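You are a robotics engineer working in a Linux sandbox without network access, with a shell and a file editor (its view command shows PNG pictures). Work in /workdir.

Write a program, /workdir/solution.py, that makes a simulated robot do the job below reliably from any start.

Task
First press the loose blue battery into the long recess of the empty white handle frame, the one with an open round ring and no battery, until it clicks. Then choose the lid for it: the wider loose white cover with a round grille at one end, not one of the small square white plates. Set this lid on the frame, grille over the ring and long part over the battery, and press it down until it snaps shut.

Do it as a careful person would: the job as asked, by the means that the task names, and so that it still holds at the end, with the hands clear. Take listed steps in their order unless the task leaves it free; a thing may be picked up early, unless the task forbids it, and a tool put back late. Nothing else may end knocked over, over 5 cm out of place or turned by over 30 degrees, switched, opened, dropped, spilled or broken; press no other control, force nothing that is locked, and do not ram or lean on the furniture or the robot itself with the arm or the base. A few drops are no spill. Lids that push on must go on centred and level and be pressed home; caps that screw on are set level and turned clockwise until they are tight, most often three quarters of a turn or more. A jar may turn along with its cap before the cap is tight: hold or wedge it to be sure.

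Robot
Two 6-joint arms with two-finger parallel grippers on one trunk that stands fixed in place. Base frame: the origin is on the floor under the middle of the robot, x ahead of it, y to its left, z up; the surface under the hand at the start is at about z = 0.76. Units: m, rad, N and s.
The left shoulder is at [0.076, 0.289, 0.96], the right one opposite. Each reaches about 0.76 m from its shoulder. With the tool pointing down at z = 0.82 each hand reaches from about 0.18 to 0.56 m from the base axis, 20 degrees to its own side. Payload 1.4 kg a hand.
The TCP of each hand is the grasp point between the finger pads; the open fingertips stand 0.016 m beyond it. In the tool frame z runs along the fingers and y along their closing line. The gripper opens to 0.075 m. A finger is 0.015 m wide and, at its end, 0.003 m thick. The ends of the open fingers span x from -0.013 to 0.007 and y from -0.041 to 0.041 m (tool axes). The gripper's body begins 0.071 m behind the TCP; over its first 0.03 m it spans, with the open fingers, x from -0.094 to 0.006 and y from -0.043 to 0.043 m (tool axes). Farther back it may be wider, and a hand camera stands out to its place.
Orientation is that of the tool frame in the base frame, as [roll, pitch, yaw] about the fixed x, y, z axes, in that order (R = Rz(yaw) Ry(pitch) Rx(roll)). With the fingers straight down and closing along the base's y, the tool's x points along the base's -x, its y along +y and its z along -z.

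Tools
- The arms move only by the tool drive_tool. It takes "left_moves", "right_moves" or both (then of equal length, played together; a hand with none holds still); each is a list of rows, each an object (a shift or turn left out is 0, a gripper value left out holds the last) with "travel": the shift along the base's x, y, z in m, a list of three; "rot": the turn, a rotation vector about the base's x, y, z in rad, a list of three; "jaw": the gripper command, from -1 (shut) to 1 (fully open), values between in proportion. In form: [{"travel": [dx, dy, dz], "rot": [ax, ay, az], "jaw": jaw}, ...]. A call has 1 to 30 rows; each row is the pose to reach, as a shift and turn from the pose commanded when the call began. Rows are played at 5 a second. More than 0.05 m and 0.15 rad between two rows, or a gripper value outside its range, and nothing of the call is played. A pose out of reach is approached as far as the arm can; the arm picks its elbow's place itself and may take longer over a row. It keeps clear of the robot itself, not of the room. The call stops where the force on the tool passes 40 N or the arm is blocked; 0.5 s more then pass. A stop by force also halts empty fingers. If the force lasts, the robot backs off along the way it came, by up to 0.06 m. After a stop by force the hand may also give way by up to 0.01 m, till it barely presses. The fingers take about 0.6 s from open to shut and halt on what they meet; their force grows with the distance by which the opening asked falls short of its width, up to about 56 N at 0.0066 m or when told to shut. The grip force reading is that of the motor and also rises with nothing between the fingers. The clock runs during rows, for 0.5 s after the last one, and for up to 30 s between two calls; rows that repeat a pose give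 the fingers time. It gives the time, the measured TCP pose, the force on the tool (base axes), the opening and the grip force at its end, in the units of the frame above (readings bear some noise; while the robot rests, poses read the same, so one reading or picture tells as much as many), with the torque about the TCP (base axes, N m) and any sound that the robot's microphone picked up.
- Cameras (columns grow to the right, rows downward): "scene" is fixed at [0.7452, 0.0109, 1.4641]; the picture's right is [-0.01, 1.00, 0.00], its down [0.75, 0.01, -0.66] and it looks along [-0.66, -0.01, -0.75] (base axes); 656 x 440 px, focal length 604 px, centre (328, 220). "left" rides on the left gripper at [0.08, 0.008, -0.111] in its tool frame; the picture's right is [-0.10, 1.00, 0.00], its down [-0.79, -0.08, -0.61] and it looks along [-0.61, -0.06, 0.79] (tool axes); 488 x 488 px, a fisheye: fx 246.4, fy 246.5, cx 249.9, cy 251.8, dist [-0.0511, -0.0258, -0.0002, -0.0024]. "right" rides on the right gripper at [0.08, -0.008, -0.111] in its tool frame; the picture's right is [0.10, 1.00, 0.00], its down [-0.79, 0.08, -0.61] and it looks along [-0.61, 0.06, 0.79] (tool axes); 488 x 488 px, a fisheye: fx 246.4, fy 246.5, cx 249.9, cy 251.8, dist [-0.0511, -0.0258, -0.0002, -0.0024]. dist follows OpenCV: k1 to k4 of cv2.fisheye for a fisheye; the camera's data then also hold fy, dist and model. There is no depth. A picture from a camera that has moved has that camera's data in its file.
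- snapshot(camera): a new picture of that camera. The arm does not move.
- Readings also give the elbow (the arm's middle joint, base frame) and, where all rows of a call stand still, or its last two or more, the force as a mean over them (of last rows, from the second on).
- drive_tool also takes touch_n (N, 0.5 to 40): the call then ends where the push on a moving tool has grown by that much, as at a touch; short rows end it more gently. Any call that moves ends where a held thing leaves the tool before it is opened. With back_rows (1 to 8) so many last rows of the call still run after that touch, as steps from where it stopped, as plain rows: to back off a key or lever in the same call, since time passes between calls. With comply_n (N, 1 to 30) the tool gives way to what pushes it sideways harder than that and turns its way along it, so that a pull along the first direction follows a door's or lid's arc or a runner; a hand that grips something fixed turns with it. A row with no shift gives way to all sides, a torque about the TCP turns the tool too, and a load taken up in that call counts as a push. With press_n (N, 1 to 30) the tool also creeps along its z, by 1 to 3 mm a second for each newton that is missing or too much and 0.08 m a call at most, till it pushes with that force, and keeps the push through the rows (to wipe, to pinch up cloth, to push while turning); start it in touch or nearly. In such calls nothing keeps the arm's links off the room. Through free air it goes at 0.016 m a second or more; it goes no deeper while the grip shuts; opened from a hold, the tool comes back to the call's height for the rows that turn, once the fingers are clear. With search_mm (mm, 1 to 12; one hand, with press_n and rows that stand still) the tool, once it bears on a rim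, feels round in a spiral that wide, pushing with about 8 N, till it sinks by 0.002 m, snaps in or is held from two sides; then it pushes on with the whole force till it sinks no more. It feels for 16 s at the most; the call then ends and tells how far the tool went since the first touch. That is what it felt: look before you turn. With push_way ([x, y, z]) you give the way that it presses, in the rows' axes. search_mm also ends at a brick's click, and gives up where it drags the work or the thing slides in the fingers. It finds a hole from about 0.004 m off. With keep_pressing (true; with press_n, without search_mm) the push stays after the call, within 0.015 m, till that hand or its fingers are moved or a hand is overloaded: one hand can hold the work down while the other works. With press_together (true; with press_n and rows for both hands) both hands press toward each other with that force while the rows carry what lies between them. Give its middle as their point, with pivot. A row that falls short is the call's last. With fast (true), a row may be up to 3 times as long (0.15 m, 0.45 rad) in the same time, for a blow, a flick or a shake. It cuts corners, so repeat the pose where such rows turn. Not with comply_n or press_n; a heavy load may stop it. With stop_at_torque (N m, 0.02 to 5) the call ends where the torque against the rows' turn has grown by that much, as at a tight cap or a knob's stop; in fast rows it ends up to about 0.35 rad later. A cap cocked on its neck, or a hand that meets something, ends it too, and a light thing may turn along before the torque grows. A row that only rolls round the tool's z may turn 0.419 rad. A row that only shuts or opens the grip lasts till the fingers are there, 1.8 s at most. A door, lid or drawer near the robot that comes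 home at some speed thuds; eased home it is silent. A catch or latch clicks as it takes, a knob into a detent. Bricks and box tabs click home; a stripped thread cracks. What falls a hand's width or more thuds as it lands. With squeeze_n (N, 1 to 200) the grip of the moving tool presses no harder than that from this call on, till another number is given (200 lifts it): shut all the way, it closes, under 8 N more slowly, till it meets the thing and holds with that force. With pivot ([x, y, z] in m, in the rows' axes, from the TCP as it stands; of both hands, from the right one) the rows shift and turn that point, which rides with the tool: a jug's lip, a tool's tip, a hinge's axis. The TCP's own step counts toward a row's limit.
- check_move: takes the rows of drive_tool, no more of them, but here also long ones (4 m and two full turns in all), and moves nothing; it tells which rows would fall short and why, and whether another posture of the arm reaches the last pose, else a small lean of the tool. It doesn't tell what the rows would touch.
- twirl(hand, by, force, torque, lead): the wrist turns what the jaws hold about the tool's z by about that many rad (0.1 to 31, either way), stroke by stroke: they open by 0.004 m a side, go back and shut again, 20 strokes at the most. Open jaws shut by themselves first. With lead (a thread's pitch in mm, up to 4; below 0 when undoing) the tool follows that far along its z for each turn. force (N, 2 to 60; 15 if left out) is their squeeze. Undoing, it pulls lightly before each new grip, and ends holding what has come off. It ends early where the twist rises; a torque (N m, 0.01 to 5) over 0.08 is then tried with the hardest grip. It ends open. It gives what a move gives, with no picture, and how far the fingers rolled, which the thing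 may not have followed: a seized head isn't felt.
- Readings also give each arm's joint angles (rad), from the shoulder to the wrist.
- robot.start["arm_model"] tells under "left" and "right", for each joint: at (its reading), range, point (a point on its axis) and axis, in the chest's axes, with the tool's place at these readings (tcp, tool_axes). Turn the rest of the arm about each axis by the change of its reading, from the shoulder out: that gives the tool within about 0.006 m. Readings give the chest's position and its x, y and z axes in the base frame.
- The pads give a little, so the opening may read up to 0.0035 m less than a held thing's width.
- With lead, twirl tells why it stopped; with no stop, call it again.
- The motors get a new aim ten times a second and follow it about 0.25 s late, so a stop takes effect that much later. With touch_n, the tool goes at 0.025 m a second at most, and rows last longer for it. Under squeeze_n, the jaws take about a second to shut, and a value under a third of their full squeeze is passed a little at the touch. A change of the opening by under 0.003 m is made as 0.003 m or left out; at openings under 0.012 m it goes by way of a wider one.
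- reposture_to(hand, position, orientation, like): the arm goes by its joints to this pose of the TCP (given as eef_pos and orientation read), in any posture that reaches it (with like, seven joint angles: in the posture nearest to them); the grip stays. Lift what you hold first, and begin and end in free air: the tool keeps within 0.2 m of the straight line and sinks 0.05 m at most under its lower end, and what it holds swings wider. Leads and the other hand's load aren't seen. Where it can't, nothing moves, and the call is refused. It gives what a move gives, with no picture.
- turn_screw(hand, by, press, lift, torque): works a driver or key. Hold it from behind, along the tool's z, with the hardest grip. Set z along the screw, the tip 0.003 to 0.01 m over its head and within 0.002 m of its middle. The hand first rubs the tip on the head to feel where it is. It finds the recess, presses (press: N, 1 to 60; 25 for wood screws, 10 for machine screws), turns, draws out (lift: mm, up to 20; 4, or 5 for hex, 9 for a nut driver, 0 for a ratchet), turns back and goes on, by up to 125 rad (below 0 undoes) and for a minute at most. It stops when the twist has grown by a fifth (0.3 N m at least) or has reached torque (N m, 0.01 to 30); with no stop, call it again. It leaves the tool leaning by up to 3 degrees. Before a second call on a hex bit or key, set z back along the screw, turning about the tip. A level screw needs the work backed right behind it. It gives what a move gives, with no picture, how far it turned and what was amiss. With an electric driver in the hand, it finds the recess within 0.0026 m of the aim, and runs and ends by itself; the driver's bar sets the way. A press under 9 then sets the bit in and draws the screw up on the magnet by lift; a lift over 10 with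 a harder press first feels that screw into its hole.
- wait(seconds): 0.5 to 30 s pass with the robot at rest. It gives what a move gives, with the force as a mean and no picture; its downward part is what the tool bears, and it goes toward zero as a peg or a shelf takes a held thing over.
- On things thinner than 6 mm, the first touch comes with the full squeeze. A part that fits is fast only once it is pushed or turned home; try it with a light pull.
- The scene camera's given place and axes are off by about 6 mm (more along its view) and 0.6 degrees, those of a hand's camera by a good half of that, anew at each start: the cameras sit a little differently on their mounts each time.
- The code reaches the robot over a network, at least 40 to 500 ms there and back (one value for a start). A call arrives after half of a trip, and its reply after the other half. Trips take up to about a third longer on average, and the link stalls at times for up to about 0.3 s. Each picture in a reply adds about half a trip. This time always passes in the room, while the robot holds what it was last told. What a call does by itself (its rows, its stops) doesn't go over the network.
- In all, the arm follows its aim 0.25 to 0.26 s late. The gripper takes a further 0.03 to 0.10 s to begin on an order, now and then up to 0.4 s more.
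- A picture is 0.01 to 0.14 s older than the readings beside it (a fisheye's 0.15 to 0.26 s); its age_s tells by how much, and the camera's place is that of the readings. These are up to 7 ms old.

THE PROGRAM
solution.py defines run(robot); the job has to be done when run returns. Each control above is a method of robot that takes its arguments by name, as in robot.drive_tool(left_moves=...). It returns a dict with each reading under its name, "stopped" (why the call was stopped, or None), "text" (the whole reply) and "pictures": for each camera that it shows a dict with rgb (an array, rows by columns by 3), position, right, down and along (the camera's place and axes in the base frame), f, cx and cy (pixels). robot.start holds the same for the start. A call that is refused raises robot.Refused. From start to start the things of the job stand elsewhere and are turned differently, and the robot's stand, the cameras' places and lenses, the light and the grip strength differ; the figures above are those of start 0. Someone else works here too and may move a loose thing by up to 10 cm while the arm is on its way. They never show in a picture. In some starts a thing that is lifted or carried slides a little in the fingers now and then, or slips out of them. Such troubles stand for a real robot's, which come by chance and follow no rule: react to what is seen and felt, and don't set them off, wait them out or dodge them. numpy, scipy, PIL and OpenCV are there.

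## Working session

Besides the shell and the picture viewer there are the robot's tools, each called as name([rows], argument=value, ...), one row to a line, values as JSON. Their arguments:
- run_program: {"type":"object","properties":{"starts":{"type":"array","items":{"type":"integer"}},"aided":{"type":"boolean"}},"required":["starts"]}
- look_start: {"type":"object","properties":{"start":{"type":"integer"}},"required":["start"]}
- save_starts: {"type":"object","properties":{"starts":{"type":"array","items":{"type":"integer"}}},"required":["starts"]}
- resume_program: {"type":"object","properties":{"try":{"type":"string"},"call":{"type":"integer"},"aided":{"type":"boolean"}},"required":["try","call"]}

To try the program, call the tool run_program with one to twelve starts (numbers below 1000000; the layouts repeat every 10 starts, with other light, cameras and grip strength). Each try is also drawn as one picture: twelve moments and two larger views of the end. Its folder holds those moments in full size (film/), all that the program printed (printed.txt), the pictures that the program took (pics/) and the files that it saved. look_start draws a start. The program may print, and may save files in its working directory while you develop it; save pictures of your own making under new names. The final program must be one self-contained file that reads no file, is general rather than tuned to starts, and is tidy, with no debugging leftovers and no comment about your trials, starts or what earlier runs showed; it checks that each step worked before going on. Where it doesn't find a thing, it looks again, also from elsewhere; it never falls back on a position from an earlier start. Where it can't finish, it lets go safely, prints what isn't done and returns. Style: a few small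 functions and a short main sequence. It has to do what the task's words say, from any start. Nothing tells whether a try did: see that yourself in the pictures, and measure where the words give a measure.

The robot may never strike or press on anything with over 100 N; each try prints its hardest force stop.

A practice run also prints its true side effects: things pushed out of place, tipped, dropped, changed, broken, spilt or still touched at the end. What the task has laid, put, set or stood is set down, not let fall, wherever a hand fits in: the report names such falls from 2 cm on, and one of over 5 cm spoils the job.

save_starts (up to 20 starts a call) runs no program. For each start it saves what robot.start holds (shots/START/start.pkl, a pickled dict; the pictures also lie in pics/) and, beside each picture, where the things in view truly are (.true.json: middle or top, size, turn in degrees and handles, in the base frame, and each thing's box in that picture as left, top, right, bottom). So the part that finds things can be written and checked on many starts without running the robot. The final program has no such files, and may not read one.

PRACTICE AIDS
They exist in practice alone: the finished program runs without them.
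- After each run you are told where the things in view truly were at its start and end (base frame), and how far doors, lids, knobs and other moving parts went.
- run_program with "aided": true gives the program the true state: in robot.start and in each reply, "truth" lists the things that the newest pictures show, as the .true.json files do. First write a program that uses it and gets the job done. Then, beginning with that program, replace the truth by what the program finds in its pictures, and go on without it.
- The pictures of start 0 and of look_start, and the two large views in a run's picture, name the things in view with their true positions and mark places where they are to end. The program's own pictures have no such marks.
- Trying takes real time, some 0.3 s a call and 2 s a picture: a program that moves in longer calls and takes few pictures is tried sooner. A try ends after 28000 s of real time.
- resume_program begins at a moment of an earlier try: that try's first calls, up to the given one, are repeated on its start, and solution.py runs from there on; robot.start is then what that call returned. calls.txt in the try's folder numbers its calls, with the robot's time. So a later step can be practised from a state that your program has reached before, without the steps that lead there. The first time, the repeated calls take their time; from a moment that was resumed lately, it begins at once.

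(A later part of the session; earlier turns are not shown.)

```bash
cd /workdir; cat dev/c3_arm.py; cat dev/c5_run.py; cat dev/mk.sh dev/final.sh dev/o.sh dev/m1.py
```

```text
# ---------------------------------------------------------------- the arms

class Trouble(Exception):
    """A step didn't work."""


class Arm:
    """One arm and its camera. Poses are true ones: the readings, corrected by what the camera has seen."""

    JOINTS = [0, 1, 3, 4, 5, 6]
    PLAY = np.array([0.22, 0.7, 0.3, 0.2, 0.35, 0.35]) * DEG    # how far friction holds each joint back
    TIP = np.array([6, 2, 16]) * MM                             # a fingertip's point, from its inner face
    snapped = False                                             # whether a snap has been heard

    def __init__(self, robot, side):
        self.robot, self.side, self.reply = robot, side, robot.start
        model, chest = robot.start["arm_model"][side], robot.start["chest position"]
        self.zero, axes, points, self.limits = (np.array(model[k])[self.JOINTS] for k in ("at", "axis", "point", "range"))
        self.axes, self.points = unit(axes), points + chest
        self.tool = pose(Rotation.from_matrix(np.transpose(model["tool_axes"])).as_matrix(), np.add(model["tcp"], chest))
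        self.aim = self.read()
        self.out = np.sign(self.points[0, 1])   # the sign of y on this arm's own side
        self.stand, self.tilt, self.offset = np.eye(4), np.eye(3), np.zeros(3)   # corrections to the readings
        self.misses = Counter()        # how often each hold has failed
        self.load = self.held = self.taken = None   # the part in the hand, and its pose there: now and when gripped
        self.wide = self.opening()     # how far the fingers open to let go
        self.mount = inv(self.read()) @ View(robot.start["pictures"][side]).T

    def read(self):
        R = Rotation.from_euler("xyz", self.reply[self.side + "_orientation"]).as_matrix()
        return pose(R, self.reply[self.side + "_eef_pos"])

    def opening(self):
        return self.reply[self.side + "_grip_width"]

    def azimuth(self, T):
        d = T[:3, 3] - self.points[0]
        return turn((0, 0, np.arctan2(d[1], d[0])))

    def pose(self):
        T = self.read()
        A = self.azimuth(T)
        return self.stand @ pose(A @ self.tilt @ A.T @ T[:3, :3], T[:3, 3] + A @ self.offset)

    def as_read(self, T):
        T = inv(self.stand) @ T
        A = self.azimuth(T)
        for _ in range(2):
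            A = self.azimuth(shift(*-A @ self.offset) @ T)
        return pose(A @ self.tilt.T @ A.T @ T[:3, :3], T[:3, 3] - A @ self.offset)

    def correct(self, true):
        """From now on take the present readings to mean this pose."""
        T, true = self.read(), inv(self.stand) @ true
        A = self.azimuth(T)
        if abs(gap(T, true)[2]) > 22 * MM or norm(gap(T, true)[3:]) > 12 * DEG:
            raise Trouble(f"what the {self.side} hand sees doesn't fit its readings")
        self.tilt, self.offset = A.T @ true[:3, :3] @ T[:3, :3].T @ A, A.T @ (true[:3, 3] - T[:3, 3])

    def forward(self, q):
        """The tool's pose at these joint angles, and its Jacobian."""
        T, lines = np.eye(4), []
        for axis, point, angle in zip(self.axes, self.points, q - self.zero):
            lines.append((T[:3, :3] @ axis, apply(T, point)))
            R = turn(axis * angle)
            T = T @ pose(R, point - R @ point)
        T = T @ self.tool
        return T, np.array([np.r_[np.cross(a, T[:3, 3] - p), a] for a, p in lines]).T

    def solve(self, T, spare=1.5 * DEG):
        """Joint angles for a pose in the readings' terms; None if it is out of reach."""
        q = np.array([0, 0.6, 1.2, 1.2, np.pi / 2, 0])
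        q[0] = self.zero[0] + self.axes[0, 2] * heading(self.azimuth(T) @ self.azimuth(self.tool).T)
        q[5] = gap(self.forward(q)[0], T)[3:] @ self.forward(q)[1][3:, 5]
        for _ in range(40):
            now, J = self.forward(q)
            miss = gap(now, T)
            if norm(miss) < 1e-5:
                return q
            step = np.linalg.solve(J.T @ J + 1e-5 * np.eye(6), J.T @ miss)
            q = np.clip(q + step / max(1, 3 * norm(step)), self.limits[:, 0] + spare, self.limits[:, 1] - spare)
        return None

    def joints_near(self, T):
        """Joint angles for a pose, in the readings' terms, at or next to the present one."""
        q = self.solve(T, -3 * DEG)
        return np.array(self.reply[self.side + "_joint angles"])[self.JOINTS] if q is None else q

    def room(self, T):
        """How far the joints stay from their limits at a pose; below 0 if it is out of reach."""
        q = self.solve(self.as_read(T))
        return -1 if q is None else min(np.min(q - self.limits[:, 0]), np.min(self.limits[:, 1] - q), 25 * DEG)

    def call(self, control, **arguments):
        reply = getattr(self.robot, control)(**arguments)
        Arm.snapped |= "snap" in reply.get("heard", "")
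        return reply

    def rows(self, aims, **more):
        return {self.side + "_moves": [{"travel": g[:3].tolist(), "rot": g[3:].tolist(), **more}
                                       for g in (gap(self.aim, T) for T in aims)]}

    def drive(self, aims, jaw={}, **options):
        """Play these aims as rows."""
        self.reply = self.call("drive_tool", **self.rows(aims, **jaw), **options)
        stop = self.reply["stopped"] or ("out of reach" if "out of reach" in self.reply["text"] else None)
        off = gap(aims[-1], self.read())  # DEV
        self.aim = self.read() if stop else aims[-1]
        note('drive', self, rows=len(aims), jaw=jaw, options=options, off=off)  # DEV
        if stop:   # the aim is left somewhere on the way: set it to where the hand is
            with suppress(self.robot.Refused):
                self.call("reposture_to", hand=self.side, position=self.reply[self.side + "_eef_pos"],
                          orientation=self.reply[self.side + "_orientation"], like=self.reply[self.side + "_joint angles"])
            raise Trouble(f"the {self.side} arm was stopped: {stop}")

    def way(self, stations, pace, swing):
        """Aims that lead through these joint positions, the tool on straight lines between them."""
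        q, aims = self.joints_near(self.aim), []
        for goal in stations:
            (A, J), B, change = self.forward(q), self.forward(goal)[0], goal - q
            n = int(max(norm(gap(A, B)[:3]) / pace, 1.2 * abs(change).max() / swing, norm(J[3:] @ change) / swing)) + 1
            aims += [pose(self.forward(q + change * s)[0][:3, :3], A[:3, 3] + (B - A)[:3, 3] * s) for s in np.arange(1, n + 1) / n]
            q = goal
        return aims

    def follow(self, stations, pace, rest):
        aims = self.way(stations, pace, 0.12)
        aims += aims[-1:] * rest
        for i in range(0, len(aims), 22):
            self.drive(aims[i:i + 22])

    def can(self, poses):
        """Whether the hand gets through these poses without meeting the robot's body."""
        aims = self.way([self.joints_for(T) for T in poses], 1.0, 0.8)
        return "fall short" not in self.robot.check_move(**self.rows(aims[-30:]))["text"]

    def joints_for(self, T):
        q = self.solve(self.as_read(T))
        if q is None:
            raise Trouble(f"the {self.side} hand doesn't reach {T[:3, 3].round(3)}")
        return q

    def go(self, *poses, pace=30 * MM):
        self.follow([self.joints_for(T) for T in poses], pace, rest=1)

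    def steer(self, T):
        """Move a short way exactly: each joint is aimed past its goal by what its friction holds it back."""
        now, goal = self.joints_near(self.read()), self.joints_for(T)
        lead = self.PLAY * np.clip((goal - now) / (0.15 * DEG), -1, 1)
        self.follow([now + 0.7 * lead, goal + lead], 5 * MM, rest=2)

    def slide(self, travel, pace=10 * MM, rest=1):
        """Move the aim straight by a vector."""
        n = int(norm(travel) / pace) + 1
        self.drive([shift(*np.multiply(travel, min(i / n, 1))) @ self.aim for i in range(1, n + 1 + rest)])

    def grip(self, width, force=200):
        self.drive([self.aim] * 4, {"jaw": float(np.clip(width / 0.0375 - 1, -1, 1))}, squeeze_n=force)

    def open(self, width=None):
        self.wide, self.load = width or self.wide, None
        self.grip(self.wide)

    def look(self):
        picture = self.call("snapshot", camera=self.side)["pictures"][self.side]
        view = View(picture)
        view.T = self.pose() @ self.mount
        w = self.opening() / 2 / MM
        for side in (-1, 1):
            corners = np.array([(x, side * (w + y), z) for x, y, z in FINGER]) * MM
            hull = cv2.convexHull(view.project(apply(inv(self.mount), corners)).astype(np.float32))
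            view.clear[paint([hull[:, 0]] * np.ones(1), view.clear.shape) > 0] = 0
        note('look', self, picture=picture, view=view)  # DEV
        return view

    def calibrate(self):
        """Find where the camera sits on its mount, from the tips of the open fingers in its picture."""
        view, half = self.look(), self.opening() / 2 + self.TIP[1]
        tips = np.array([(self.TIP[0], side * half, self.TIP[2]) for side in (-1, 1)])
        seen = []
        for u, v in np.round(view.project(apply(inv(self.mount), tips))).astype(int):
            patch = cv2.resize(cv2.GaussianBlur(view.rgb[v - 22:v + 26, u - 22:u + 22, 1], (0, 0), 0.6), None, fx=4, fy=4)
            dark = (patch < (np.percentile(patch, 4) + np.median(patch)) / 2).astype(np.uint8)
            dark = cv2.morphologyEx(dark, cv2.MORPH_OPEN, cv2.getStructuringElement(cv2.MORPH_ELLIPSE, (11, 11)))
            _, labels, stats, _ = cv2.connectedComponentsWithStats(dark)
            y, x = np.nonzero(labels == 1 + stats[1:, 4].argmax())
            seen.append((u - 22 + (x[y < y.min() + 12].mean() - 1.5) / 4, v - 22 + (y.min() - 1.5) / 4))
        rays = view.rays(np.array(seen)) @ self.mount[:3, :3].T
        ranges = np.linalg.lstsq(np.c_[-rays[0], rays[1]], tips[1] - tips[0], rcond=None)[0]
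        places = tips - rays * ranges[:, None]
        if norm(places[0] - places[1]) > 1.2 * MM or norm(places[0] - self.mount[:3, 3]) > 16 * MM:
            return False
        self.mount = pose(self.mount[:3, :3], places.mean(0))
        return True


FINGER = [(7.5, -1, 17), (7.5, 4, 17), (-10, -1, 17), (8, 30, -60), (-50, -1, -60), (8, -1, -60)]


def run(robot):
    for part in HOLDS:
        part.at = part.home = None
    arms = [Arm(robot, "left"), Arm(robot, "right")]
    steps = [(prepare, "calibrating the cameras"), (survey, "finding the frame"), (fit_battery, "pressing the battery in"),
             (fit_lid, "closing the lid"), (put_back, "putting the frame back")]
    for i, (step, _) in enumerate(steps):
        if not achieve(arms, step):
            print("Not done:", ", ".join(name for _, name in steps[i:]) + ".")
            return
    print("Done: the battery has clicked in and the lid has snapped shut.")
#!/bin/bash
# mk.sh exp.py [run call]
cd /workdir/dev; cat c1_geom.py c2_parts.py dbg.py hooks.py c3_arm.py c4_steps.py "$1" > ../solution.py
if [ -n "$2" ]; then python3 - "$2" "$3" >> ../solution.py <<'P'
import sys,glob,pickle,base64,zlib
a=sys.argv[1].split(':')
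S=pickle.load(open(glob.glob(f'/workdir/runs/{int(a[0]):03d}_'+('start'+a[1] if a[1:] else '*')+'/states.pkl')[0],'rb'))
print('\nRESUME = pickle.loads(zlib.decompress(base64.b64decode(%r)))'%base64.b64encode(zlib.compress(pickle.dumps(S[int(sys.argv[2])]))))
P
fi
python3 -m py_compile ../solution.py
#!/bin/bash
cd /workdir/dev; cat c0_head.py c1_geom.py c2_parts.py c3_arm.py c4_steps.py c5_run.py | grep -v '# DEV' | python3 -c "
import sys,re
s=sys.stdin.read()
print(re.sub(r'\n{4,}','\n\n\n',s).rstrip())" > ../solution.py
python3 -m py_compile ../solution.py; wc ../solution.py
#!/bin/bash
# o.sh run[:start] [from [to]] : the log in short
r=${1%%:*}; s=${1#*:}; [ "$s" = "$1" ] && s='*'
cat /workdir/runs/$(printf %03d $r)_start$s/out.txt | awk -v a=${2:-0} -v b=${3:-9999} '/^ *[0-9]+ t/{n=$1} n>=a && n<=b' | sed 's/ t *[0-9.]* / /; s/ hand \[.*//; s/ \+/ /g; s/\[ /[/g; s/\. / /g; s/\.\]/]/g; s/ \]/]/g' | { if [ -n "$B" ]; then cat; else sed 's/ b\[[^r]*/ /'; fi; } | cut -c1-${W:-140}


def main(robot):
    arms = ARMS; arms += [Arm(robot, 'left'), Arm(robot, 'right')]
    for step in prepare, survey, fit_battery, fit_lid, put_back:
        if not achieve(arms, step):
            return print('NOT DONE', step.__name__)
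        print('OK', step.__name__)
```

```bash
cd /workdir; B=1 W=170 bash dev/o.sh 72:65 | head -90
```

```text
 1 l p[270 362 953] off[0 2 3] F[0 0 2] w74.9 F[344 95] 77 
 3 r p[271 -361 949] off[1 -1 -1] F[2 0 1] w74.9 F[344 95] 77 
OK prepare
 find frame [(0.94, 0.74), (0.47, 0.28), (0.15, 0.53)] [0.341 0.087]
 6 l p[370 38 892] off[-2 1 3] F[-4 4 -1] w74.9 F[344 95] 77 
 see frame f0.98 #2 fix [-0.3 0.1 -0.7 mm | 0.7 1.8 0.0 deg] moved [0.4 11.8] -4.2
 8 l p[269 360 947] off[-1 0 -3] F[4 0 0] w74.9 F[344 95] 77 
 9 r p[372 -1 891] off[-0 -1 1] F[-4 -6 -0] w74.9 F[344 95] 77 
 see frame f0.96 #3 fix [0.1 0.2 9.3 mm | 1.8 -0.8 -0.0 deg] moved [4 24.6] -4.0
 11 r p[270 -362 947] off[-0 -2 -3] F[2 1 0] w74.9 F[344 95] 77 
 find frame [(0.95, 0.74), (0.47, 0.28), (0.14, 0.53)] [0.341 0.087]
OK survey
 find frame [(0.96, 0.74), (0.48, 0.28), (0.14, 0.53)] [0.341 0.087]
 find battery [(1.0, 0.99), (1.0, 0.98), (0.42, 0.39)] [0.33 0.214]
 find lid [(0.55, 0.15), (1.0, 0.89), (0.32, 0.05)] [0.34 -0.159]
 plan left cost -23 [-75.0 -0.0 20.0 mm | 0.0 0.0 180.0 deg]
 15 l p[272 348 947] off[-1 0 -3] F[-0 0 -2] w60.1 F[344 95] 77 
 16 l p[326 13 847] off[-1 -0 2] F[-3 4 0] w60.1 F[344 95] 77 
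 see frame f0.98 #4 fix [0.1 0.0 1.4 mm | 0.1 -0.5 -0.0 deg] moved [5 -1.2] -4.4
 18 l p[326 15 808] off[1 -1 5] F[-0 1 1] w60.1 F[344 95] 77 
 see frame f0.94 #5 fix [-0.1 -0.0 -0.8 mm | -0.3 0.4 -0.0 deg] moved [0.4 0.1] -0.1
 20 l p[327 14 780] off[2 -2 6] F[-1 -1 2] w60.1 F[344 95] 77 
 see frame f0.89 #6 fix [-0.0 -0.1 -0.8 mm | -0.3 0.2 -0.0 deg] moved [0.9 1.4] 0.2
 22 l p[327 15 777] off[1 -2 3] F[-0 -0 1] w33.3 F[343 95] 76 
 23 l p[372 -20 787] off[-4 1 -6] F[-2 2 1] w33.3 F[296 -13] 180 
 24 l p[372 -19 788] off[-3 2 -6] F[0 -2 -2] w33.3 F[296 -13] 180 
 25 l p[373 -20 787] off[-3 1 -2] F[4 -4 -0] w33.3 F[298 -13] 180 
 26 l p[373 -19 785] off[-1 -1 16] F[-0 1 5] w33.3 F[298 -14] -179 
 27 l p[372 -18 786] off[-2 0 17] F[1 -0 0] w60.1 F[297 -13] -179 
 28 l p[371 -18 829] off[-2 1 -7] F[0 -0 -2] w60.1 F[297 -13] -179 
 29 l p[269 358 946] off[-1 -2 -4] F[-1 0 -2] w60.1 F[297 -13] -179 
 find frame [(0.97, 0.74), (0.14, 0.53), (0.58, 0.54)] [0.297 -0.022]
 find battery [(1.0, 0.99), (1.0, 0.99), (0.42, 0.38)] [0.33 0.214]
 find lid [(0.64, 0.14), (0.99, 0.89), (0.32, 0.07)] [0.34 -0.159]
 plan left cost -19 [3.4 -0.0 12.0 mm | 25.1 -0.0 178.2 deg]
 33 l p[269 358 947] off[-0 -2 -3] F[3 1 -1] w40.3 F[297 -13] -179 
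 34 l p[329 214 850] off[3 0 4] F[-1 1 1] w40.3 F[297 -13] -179 
 see battery b0.95 #7 fix [0.0 0.0 -6.4 mm | 0.0 -0.0 0.0 deg] moved [6.3 -6.6] -0.9
 36 l p[332 209 808] off[2 0 3] F[0 1 3] w40.3 F[297 -13] -179 
 see battery b0.99 #8 fix [0.0 0.0 2.2 mm | -0.0 -0.0 0.0 deg] moved [-1 -0.1] -1.0
 38 l p[329 208 781] off[2 1 4] F[-1 1 4] w40.3 F[297 -13] -179 
 see battery b0.97 #9 fix [0.0 0.0 1.7 mm | -0.0 -0.2 0.0 deg] moved [-2.2 -0.2] -0.4
 40 l p[329 208 780] off[2 1 4] F[-0 1 4] w16.8 F[297 -13] -179 
 41 l p[329 208 809] off[-4 1 -5] F[0 0 -3] w16.8 F[297 -13] -179 
 42 l p[414 -16 822] off[-1 1 2] F[-8 7 -0] w16.5 F[297 -13] -179 
 see frame b1.02 f0.95 #10 fix [-0.1 -0.1 4.0 mm | -0.7 1.0 0.0 deg] moved [-1.6 4.8] -2.8
 rel [-121.5 -1.9 41.6 mm | -0.5 -3.7 2.7 deg]
 44 l p[373 -17 809] off[0 4 -6] F[4 -4 -2] w16.5 F[297 -13] -179 b[-79.6 -3.5 30] y0 t5 z18
 see frame b1.02 f0.91 #11 fix [-0.1 0.1 1.4 mm | 0.7 0.4 -0.0 deg] moved [-0.2 -1.9] -0.1
 rel [-81.2 -3.2 29.7 mm | 0.5 -4.1 0.8 deg]
 46 l p[373 -19 804] off[1 1 1] F[-4 4 0] w16.5 F[297 -13] -179 b[-79.5 -0.5 26] y0 t5 z14
 see frame b1.02 f0.91 #12 fix [0.0 0.1 -0.5 mm | 0.4 -0.3 0.0 deg] moved [-0.2 0.5] -0.0
 rel [-81.0 -0.5 25.7 mm | 0.1 -5.1 -0.0 deg]
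 48 l p[373 -18 800] off[2 -1 6] F[1 -0 2] w16.5 F[297 -13] -179 b[-79.5 -0.5 22] y0 t5 z10
 see frame b1.02 f0.91 #13 fix [0.1 -0.0 -0.2 mm | -0.2 -0.4 -0.0 deg] moved [0.2 0.3] 0.1
 rel [-80.9 -0.2 20.6 mm | -0.2 -5.0 0.3 deg]
 50 l p[381 -16 799] off[-2 0 4] F[-5 3 1] w16.5 F[297 -13] -179 b[-86.5 -1.4 21] y-1 t5 z9
 see frame b1.02 f0.92 #14 fix [-0.1 -0.1 -0.1 mm | -0.9 0.4 0.0 deg] moved [1.7 1.1] 0.2
 rel [-87.3 -1.0 20.5 mm | -1.0 -4.2 -0.1 deg]
 52 l p[380 -17 800] off[-3 1 -0] F[2 -3 0] w16.5 F[297 -13] -179 b[-86.5 -1.4 22] y-1 t4 z10
 see frame b1.02 f0.90 #15 fix [0.0 0.0 0.2 mm | 0.3 -0.1 0.0 deg] moved [-0.6 -0.6] -0.0
 rel [-87.2 -1.3 21.1 mm | 0.0 -3.2 -0.1 deg]
 54 l p[381 -17 797] off[-2 1 -3] F[3 -2 -1] w21.5 F[296 -13] -179 b[-86.5 -0.4 19] y-2 t10 z4
 55 l p[381 -17 816] off[-2 2 -8] F[0 -2 -2] w21.5 F[296 -13] -179 b[-86.5 -0.4 19] y-2 t12 z3
 56 l p[381 -17 816] off[-2 1 -7] F[3 -3 -1] w9.2 F[296 -13] -179 b[-86.5 -0.4 19] y-2 t12 z3
 57 l p[382 -18 809] off[-1 1 4] F[-3 2 0] w9.2 F[296 -13] -179 b[-86.5 -0.4 19] y-2 t12 z3
 see frame f0.91 #16 fix [0.1 -0.1 -0.3 mm | -0.4 -0.4 -0.0 deg] moved [-0.5 0.9] -0.4
 59 l p[383 -19 806] off[0 -0 -2] F[5 -4 0] w9.2 F[296 -13] -179 b[-86.5 -0.4 18] y-2 t13 z2
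 see frame f0.91 #17 fix [0.0 -0.0 0.1 mm | -0.1 -0.2 -0.0 deg] moved [-0.1 -0.3] 0.0
 61 l p[383 -18 804] off[2 -2 14] F[2 -1 5] w9.2 F[296 -13] -179 b[-86.5 -0.4 18] y-2 t15 z1
 62 l p[383 -18 803] off[2 -2 19] F[4 -3 8] w9.2 F[296 -13] -179 b[-86.5 -0.4 18] y-1 t18 z0
 63 l p[383 -18 803] off[2 -2 25] F[2 -2 10] w9.2 F[296 -13] -179 b[-86.5 -0.4 18] y-1 t18 z0
 64 l p[383 -18 802] off[2 -2 30] F[2 -2 13] w9.2 F[296 -13] -179 b[-86.5 -0.4 18] y-1 t18 z0
 65 l p[383 -18 802] off[3 -2 36] F[0 -2 14] w9.6 F[296 -13] -179 b[-86.5 -0.4 18] y-1 t18 z0
 66 l p[383 -18 801] off[2 -2 41] F[0 -1 16] w9.6 F[296 -13] -179 b[-86.5 -0.4 18] y-1 t18 z0
 67 l p[383 -18 801] off[3 -2 47] F[1 -1 19] w9.6 F[296 -13] -179 b[-86.5 -0.4 17] y-1 t18 z0
 68 l p[383 -18 801] off[3 -2 53] F[-1 1 21] w9.6 F[296 -13] -179 b[-86.5 -0.4 17] y-1 t18 z0
 69 l p[383 -18 800] off[3 -2 59] F[-2 3 23] w9.6 F[296 -13] -179 b[-86.5 -0.4 17] y-1 t18 z0
 70 l p[383 -18 800] off[3 -2 64] F[-4 3 25] w9.6 F[296 -13] -179 b[-86.5 -0.4 17] y-1 t18 z0
 71 l p[383 -18 800] off[2 -2 70] F[-4 4 28] w9.6 F[296 -13] -179 b[-86.5 -0.4 17] y-1 t18 z0
 72 l p[382 -18 798] off[2 -2 76] F[-6 6 30] w9.9 F[296 -13] -179 b[-86.5 -0.4 17] y-1 t18 z0
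 73 l p[379 -15 828] off[-3 3 -10] F[-1 -0 -2] w9.2 F[296 -13] -179 b[-86.5 -0.4 18] y-1 t18 z0
Trouble: the battery didn't click.
 74 l p[379 -15 829] off[-3 3 -10] F[0 -1 -2] w9.2 F[296 -13] -179 b[-86.5 -0.4 18] y-1 t18 z0
 75 l p[369 -13 870] off[-1 2 -8] F[0 1 -2] w9.2 F[296 -13] -179 b[-86.5 -0.4 18] y-1 t18 z0
 76 l p[268 360 948] off[-2 0 -2] F[-1 0 -1] w9.2 F[296 -13] -179 b[-86.5 -0.4 18] y-1 t18 z0
 find frame [(0.96, 0.79), (0.58, 0.59), (0.14, 0.53)] [0.296 -0.021]
 find battery [(0.91, 0.99), (0.91, 0.99), (0.42, 0.38)] [0.373 -0.016]
 find lid [(0.64, 0.18), (1.0, 0.89), (0.32, 0.1)] [0.34 -0.159]
 plan left cost -21 [1.7 -0.0 12.4 mm | 12.6 -0.0 179.6 deg]
```

```bash
cd /workdir; cat dev/hooks.py; cat dev/c2_parts.py; cat dev/e1.py
```

```text
LOG = []
def note(kind, arm=None, **k):
    if kind == 'drive':
        r = arm.reply; s = arm.side
        extra = [l for l in r['text'].split('\n') if l.split(':')[0].replace('left_', '').replace('right_', '') not in ('clock', 'eef_pos', 'orientation', 'contact_force', 'wrist_torque', 'grip_width', 'finger_force', 'joint angles', 'elbow', 'chest position', 'chest axes', 'mean force') and 'joints allow' not in l]
        print('%3d' % getattr(arm.robot, 'n', 0) + ' t%5.1f %s p%s off%s F%s w%.1f %s %s %s' % (r['clock'], s[0], (arm.pose()[:3, 3] * 1000).round(0), (k['off'][:3] * 1000).round(0), np.round(r[s + '_contact_force']), r[s + '_grip_width'] * 1000, '', str(extra)[:60] if extra else '', truth_text(r)))
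        LOG.append(dict(kind=kind, side=s, reply={a: b for a, b in r.items() if a != 'pictures'}, aim=arm.aim, **k))
    elif kind == 'look':
        LOG.append(dict(kind=kind, side=arm.side, picture=k['picture'], T=k['view'].T.copy(), clear=np.packbits(k['view'].clear), read=arm.read(), mount=arm.mount.copy(), opening=arm.opening(), fits=[]))
    elif kind == 'fit':
        [l for l in LOG if l['kind'] == 'look'][-1]['fits'].append((k['part'].name, inv(k['view'].T) @ k['T'], k['share']))
def save_log(): pickle.dump(LOG, open('log.pkl', 'wb'))
def logged_view(l):
    v = View(l['picture']); v.T = l['T']; v.clear = np.unpackbits(l['clear'])[:v.clear.size].reshape(v.clear.shape); return v
PARTS = {p.name: p for p in (FRAME, LID, BATTERY, FAN, LAID)}
def truth_text(r):
    th = r.get('truth')
    F = true_pose(th, FRAME) if th else None
    if F is None: return ''
    return 'F%s %d ' % ((F[:2, 3] * 1000).round(), round(heading(F) / DEG)) + ' '.join('%s%s y%d t%d z%d' % (t['name'][0], (apply(inv(F), t['centre']) * 1000).round(1), round((t['yaw'] + 90 - heading(F) / DEG + 90) % 180 - 90), t['tilt'], round(t['foot_top_z'][0] * 1000 - 760)) for t in th if t['name'] in ('battery cell', 'rear shell') and norm(t['centre'] - F[:3, 3]) < 0.115)
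def shares(): return ' '.join('%s%.2f' % (n[0], s) for n, T, s in [l for l in LOG if l['kind'] == 'look'][-1]['fits']) + ' #%d' % (len([l for l in LOG if l['kind'] == 'look']) - 1)


import base64, zlib
STATES = {}
ARMS = []
RESUME = None
class Spy:
    """Counts the calls and keeps the program's state before each."""
    def __init__(self, robot): self._r, self.n = robot, (RESUME or {}).get('n', 0)
    def __getattr__(self, k):
        v = getattr(self._r, k)
        if k in ('start', 'Refused'): return v
        def call(*a, **kw):
            STATES[self.n] = dict(n=self.n, snapped=Arm.snapped, parts={n: (p.at, p.home) for n, p in PARTS.items()}, arms=[{k: (x.name if isinstance(x, Part) else {a: b for a, b in x.items() if a not in ('pictures', 'truth')} if k == 'reply' else x) for k, x in a.__dict__.items() if k != 'robot'} for a in ARMS])
            self.n += 1
            return v(*a, **kw)
        return call
def restore(robot):
    for d in RESUME['arms']:
        a = Arm.__new__(Arm); a.__dict__.update(d); a.robot = robot; a.load = PARTS.get(d['load']); ARMS.append(a)
    for n, T in RESUME['parts'].items(): PARTS[n].at, PARTS[n].home = T
    Arm.snapped = RESUME['snapped']
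    return ARMS
def dev_run(robot, main):
    robot = Spy(robot)
    import sys, traceback
    real = sys.stdout; sys.stdout = open('out.txt', 'w')
    try: main(robot)
    except Exception: traceback.print_exc(file=sys.stdout); traceback.print_exc(limit=-2, file=real)
    finally:
        sys.stdout.close(); sys.stdout = real
        print(''.join(l for l in open('out.txt') if l[0].isupper())[-600:])
        try: robot.__getattr__('snapshot')(camera='scene')
        except Exception: pass
        save_log(); pickle.dump(STATES, open('states.pkl', 'wb'))
def run(robot): dev_run(robot, main)


def shell(half, rim, corner, back):
    """Cross-section of half a handle: open at the height rim, with rounded corners toward its back."""
    a = np.linspace(0, np.pi / 2, 6)
    rise = corner[1] * np.sign(rim - back)
    side = np.r_[np.c_[half - corner[0] * (1 - np.sin(a)), back + rise * (1 - np.cos(a))], [[half, rim]]]
    return path([*side, *side[::-1] * [-1, 1]], [1] * 6 + [12] + [1] * 6 + [6])


class Part:
    def __init__(self, name, shape, rest, least, blue=False):
        self.name, self.shape, self.rest, self.blue = name, shape, rest, blue
        self.least = least  # the least shares of its outline and of its area that a picture has to match
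        self.at = None      # its pose when it was last seen
        self.home = None    # where it lay before the robot moved it

    def mark_home(self):
        self.home = self.at if self.home is None else self.home

    def lying(self, x, y, yaw):
        return shift(x, y, TABLE) @ spin(z=yaw) @ self.rest

    def cover(self, view):
        """+1 where the picture has this part's colour, -1 where it has the mat's, else 0."""
        own = blueness(view.rgb) > 0 if self.blue else ~view.mat & (view.light > 0.8)
        return (own.astype(np.float32) - (view.mat & ~own)) * view.clear


def covered(gape):
    """The frame with the lid on it, so many mm above its seat."""
    shape = Shape(*FRAME_GRIDS, *(grid + [0, 0, SEAM + gape] for grid in LID_GRIDS))
    return Part("covered frame", shape, np.eye(4), (0.55, 0.7))


# The frame's and the lid's origins lie on the ring's axis, and x points from the handle's tail to the ring.
SEAM = 13.6   # the height at which the lid meets the frame
FRAME_GRIDS = (revolve(path([(22.8, 9.5), (27.4, 9.5), (26.8, 17.5), (22.8, 17.5)], [1, 2, 1, 2])),
               extrude(shell(17.5, SEAM, (8.2, 11.5), 0), -130, -23, 40))
LID_GRIDS = (revolve(path([(0.1, 0), (29.7, 0), (30.3, 34.3), (29.1, 35.3), (0.1, 35.3)], [1, 12, 1, 1, 1])),
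             extrude(shell(17.8, 0, (10, 10), 14), -127, -22, 40),
             extrude(path([(-10.8, 10), (10.8, 10), (10.8, 14), (-10.8, 14)], [8, 1, 8, 1]), -131, -125, 2))
FRAME = Part("frame", Shape(*FRAME_GRIDS), np.eye(4), (0.75, 0.4))
LID = Part("lid", Shape(*LID_GRIDS), shift(z=13 * MM) @ spin(y=-6 * DEG), (0.65, 0.65))
LAID = Part("lid on the frame", LID.shape, shift(z=(SEAM + 3) * MM), (0.45, 0.65))
FAN = covered(0)
BATTERY = Part("battery", Shape(extrude(revolve(np.array([[9.2, 0]]), 32)[:-1, 0, :2], -33.5, 33.5, 26), bare_ends=True),
               shift(z=9 * MM), (0.72, 0.6), blue=True)


# ---------------------------------------------------------------- fitting shapes to pictures

def find_edges(view, part, uv, n, reach):
    """How far along each normal the part's colour ends, and where such an edge was found."""
    t = np.arange(-reach - 3, reach + 3.01, 0.5)
    xy = uv[:, None] + t[None, :, None] * n[:, None]
    colour, clear = np.stack([sample(c, xy) for c in cv2.split(view.rgb)], -1), sample(view.clear, xy)
    level = colour - 0.8 * colour.mean(-1, keepdims=True) if part.blue else greenness(colour)[..., None]
    k = np.arange(6, len(t) - 6)
    (inner, outer), (within, without) = ([np.mean([a[:, k + side * j] for j in (3, 4, 5)], 0) for side in (-1, 1)]
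                                         for a in (level, colour))
    if part.blue:
        good = (blueness(within) > 0) & (blueness(without) < 0.5 * blueness(within))
    else:
        good = ((outer - inner > 9) & (inner < 0.45 * outer))[..., 0] & (within.mean(-1) > 40)
    good &= (clear[:, k - 3] > 0) & (clear[:, k + 5] > 0)
    rise = (sum(level[:, k + j] - level[:, k - j] for j in (1, 2, 3, 4)) * unit(outer - inner)).sum(-1)
    score = good * rise * (1 - 0.3 * abs(t[k]) / reach)
    i, peak = np.arange(len(uv)), score.argmax(1)
    low, step = inner[i, peak], (outer - inner)[i, peak]
    beyond = ((level[i[:, None], k[peak, None] + np.arange(-3, 4)].sum(1) - 7 * low) * step).sum(1)
    return t[k[peak]] + (3.5 - beyond / np.maximum((step * step).sum(1), 1)) / 2, score[i, peak] > 0


def slopes(view, points, n, centre):
    """How far outline points move along their normals as the part shifts and turns about centre."""
    at = view.project(points)
    G = np.stack([((view.project(points + 1e-5 * d) - at) * n).sum(1) / 1e-5 for d in np.eye(3)], 1)
    return np.c_[G, np.cross(points - centre, G)], at


def doubt(across, up, tilt, yaw, roll=None):
    """How unsure a guess is, along and about the part's axes (mm, degrees)."""
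    return np.array([across * MM, across * MM, up * MM, (roll or tilt) * DEG, tilt * DEG, yaw * DEG])


def fit(view, part, guess, unsure, reaches=(12, 8, 5, 3, 2, 2)):
    """The part's pose near guess that suits the picture best, and the share of its outline that agrees."""
    middle = shift(*part.shape.middle)
    T = start = inv(view.T) @ guess @ middle
    axes = np.kron(np.eye(2), start[:3, :3].T)
    prior = axes.T @ np.diag(1 / np.square(unsure)) @ axes
    for reach in reaches:
        P, uv, n, weight = part.shape.outline(view, T @ inv(middle))
        offset, found = find_edges(view, part, uv, n, reach)
        telling = found | part.blue | (sample(view.light, uv + 2 * n) > 0.6)   # in deep shade a missing edge says little
        in_view = (weight * np.where(telling, 1, 0.3))[sample(view.clear, uv + 2 * n) > 0].sum()
        if found.sum() < 12:
            return guess, 0.0
        P, goal, n, weight = P[found] - middle[:3, 3], (uv + offset[:, None] * n)[found], n[found], weight[found]
        for _ in range(4):
            J, at = slopes(view, apply(T, P), n, T[:3, 3])
            if part.blue:   # the battery looks the same however it rolls
                J[:, 3:] -= np.outer(J[:, 3:] @ T[:3, 0], T[:3, 0])
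            miss = ((goal - at) * n).sum(1)
            w = weight / (1 + (miss / (0.2 * reach)) ** 2) / (0.35 * reach) ** 2
            step = np.linalg.solve(J.T @ (J * w[:, None]) + prior, J.T @ (w * miss) + prior @ gap(T, start))
            T = pose(turn(step[3:]) @ T[:3, :3], T[:3, 3] + step[:3])
    fit.last = dict(e=part.shape.rim[found], goal=goal, nn=n, w=weight, r=miss, seen=in_view)  # DEV
    return view.T @ T @ inv(middle), weight[abs(miss) < 1].sum() / max(in_view, 15)


def best(fits):
    return max(fits, key=lambda result: result[1])


def track(view, part, guess, unsure):
    """Like fit, but from several guesses if the first doesn't lead to a good match."""
    T, share = fit(view, part, guess, unsure, (8, 5, 3, 2, 2))
    if share < 0.88:
        nearby = [shift(*d) @ guess for d in np.r_[np.zeros((1, 3)), np.eye(3), -np.eye(3)] * np.minimum(unsure[:3], 8 * MM)]
        T, share = best([(T, share)] + [fit(view, part, near, unsure) for near in nearby])
    note('fit', view=view, part=part, T=T, share=share)  # DEV
    return T, share


def candidates(view, part, cell=2 * MM, count=10):
    """Likely resting poses, by matching the part's footprint to the picture laid flat on the table."""
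    x, y = np.meshgrid(np.arange(0.03, REACH + 0.09, cell), np.arange(-0.53, 0.53, cell))
    middle = apply(part.rest, part.shape.middle)
    uv = view.project(apply(inv(view.T), np.stack([x, y, 0 * x + TABLE + middle[2]], -1)))
    flat = cv2.remap(part.cover(view), uv.astype(np.float32), None, cv2.INTER_LINEAR)
    yaws, scores = np.arange(0, 180 if part.blue else 360, 8) * DEG, []
    for yaw in yaws:
        corners = apply(spin(z=yaw), apply(part.rest, part.shape.quads) - middle)
        foot = paint(corners[..., :2] / cell + 50, (101, 101)).astype(np.float32)
        around = cv2.dilate(foot, np.ones((9, 9))) - foot
        scores.append(cv2.filter2D(flat, -1, foot / foot.sum() - around / around.sum(), borderType=0))
    scores = np.array(scores) * (np.hypot(x, y) < REACH)
    for _ in range(count):
        k, i, j = np.unravel_index(scores.argmax(), scores.shape)
        if scores[k, i, j] < 0.7:
            return
        yield part.lying(x[i, j], y[i, j], yaws[k]) @ shift(*-middle[:2])
        scores[np.cos(yaws - yaws[k]) > 0, max(i - 25, 0):i + 25, max(j - 25, 0):j + 25] = 0


def detect(view, part):
    """The part's pose, looked for in the whole picture, and the share of its outline that agrees; else None and 0."""
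    found = [(None, 0)]
    for rank, guess in enumerate(candidates(view, part)):
        if rank >= 3 and best(found)[1] > 0.7:
            break
        T, share = fit(view, part, guess, doubt(20, 20, 4, 4), (12, 10, 8, 5, 3, 2))
        body = part.shape.mask(view, inv(view.T) @ T)
        filled, in_view = ((picture * body).sum() / max(body.sum(), 1) for picture in (part.cover(view), view.clear))
        share *= min(in_view + 0.1, 1)   # a match that is partly hidden counts for less
        detect.log.append((round(float(share), 2), round(float(filled), 2)))  # DEV
        if share > part.least[0] and filled > part.least[1] and abs(T[2, 3] - guess[2, 3]) < 45 * MM:
            found.append((T, share))
    return best(found)


detect.log = []  # DEV


def main(robot):
    arms = restore(robot); arm = arms[0]
    arm.reply = robot.start
    hand = pose((inv(FRAME.at) @ arm.pose())[:3, :3]) @ shift(-0.003, 0, -0.016)
    for x in (-64,):
        for height in 40, 33:
            arm.steer(FRAME.at @ cell(x, height, 0) @ hand)
            sight(arm, FRAME)
        arm.steer(FRAME.at @ cell(x, 26, 0) @ hand)
        for _ in range(10):
            if not Arm.snapped:
                arm.slide([0, 0, -0.006], pace=4 * MM, rest=2)
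        arm.go(shift(z=0.04) @ arm.pose())
        arm.look()
```

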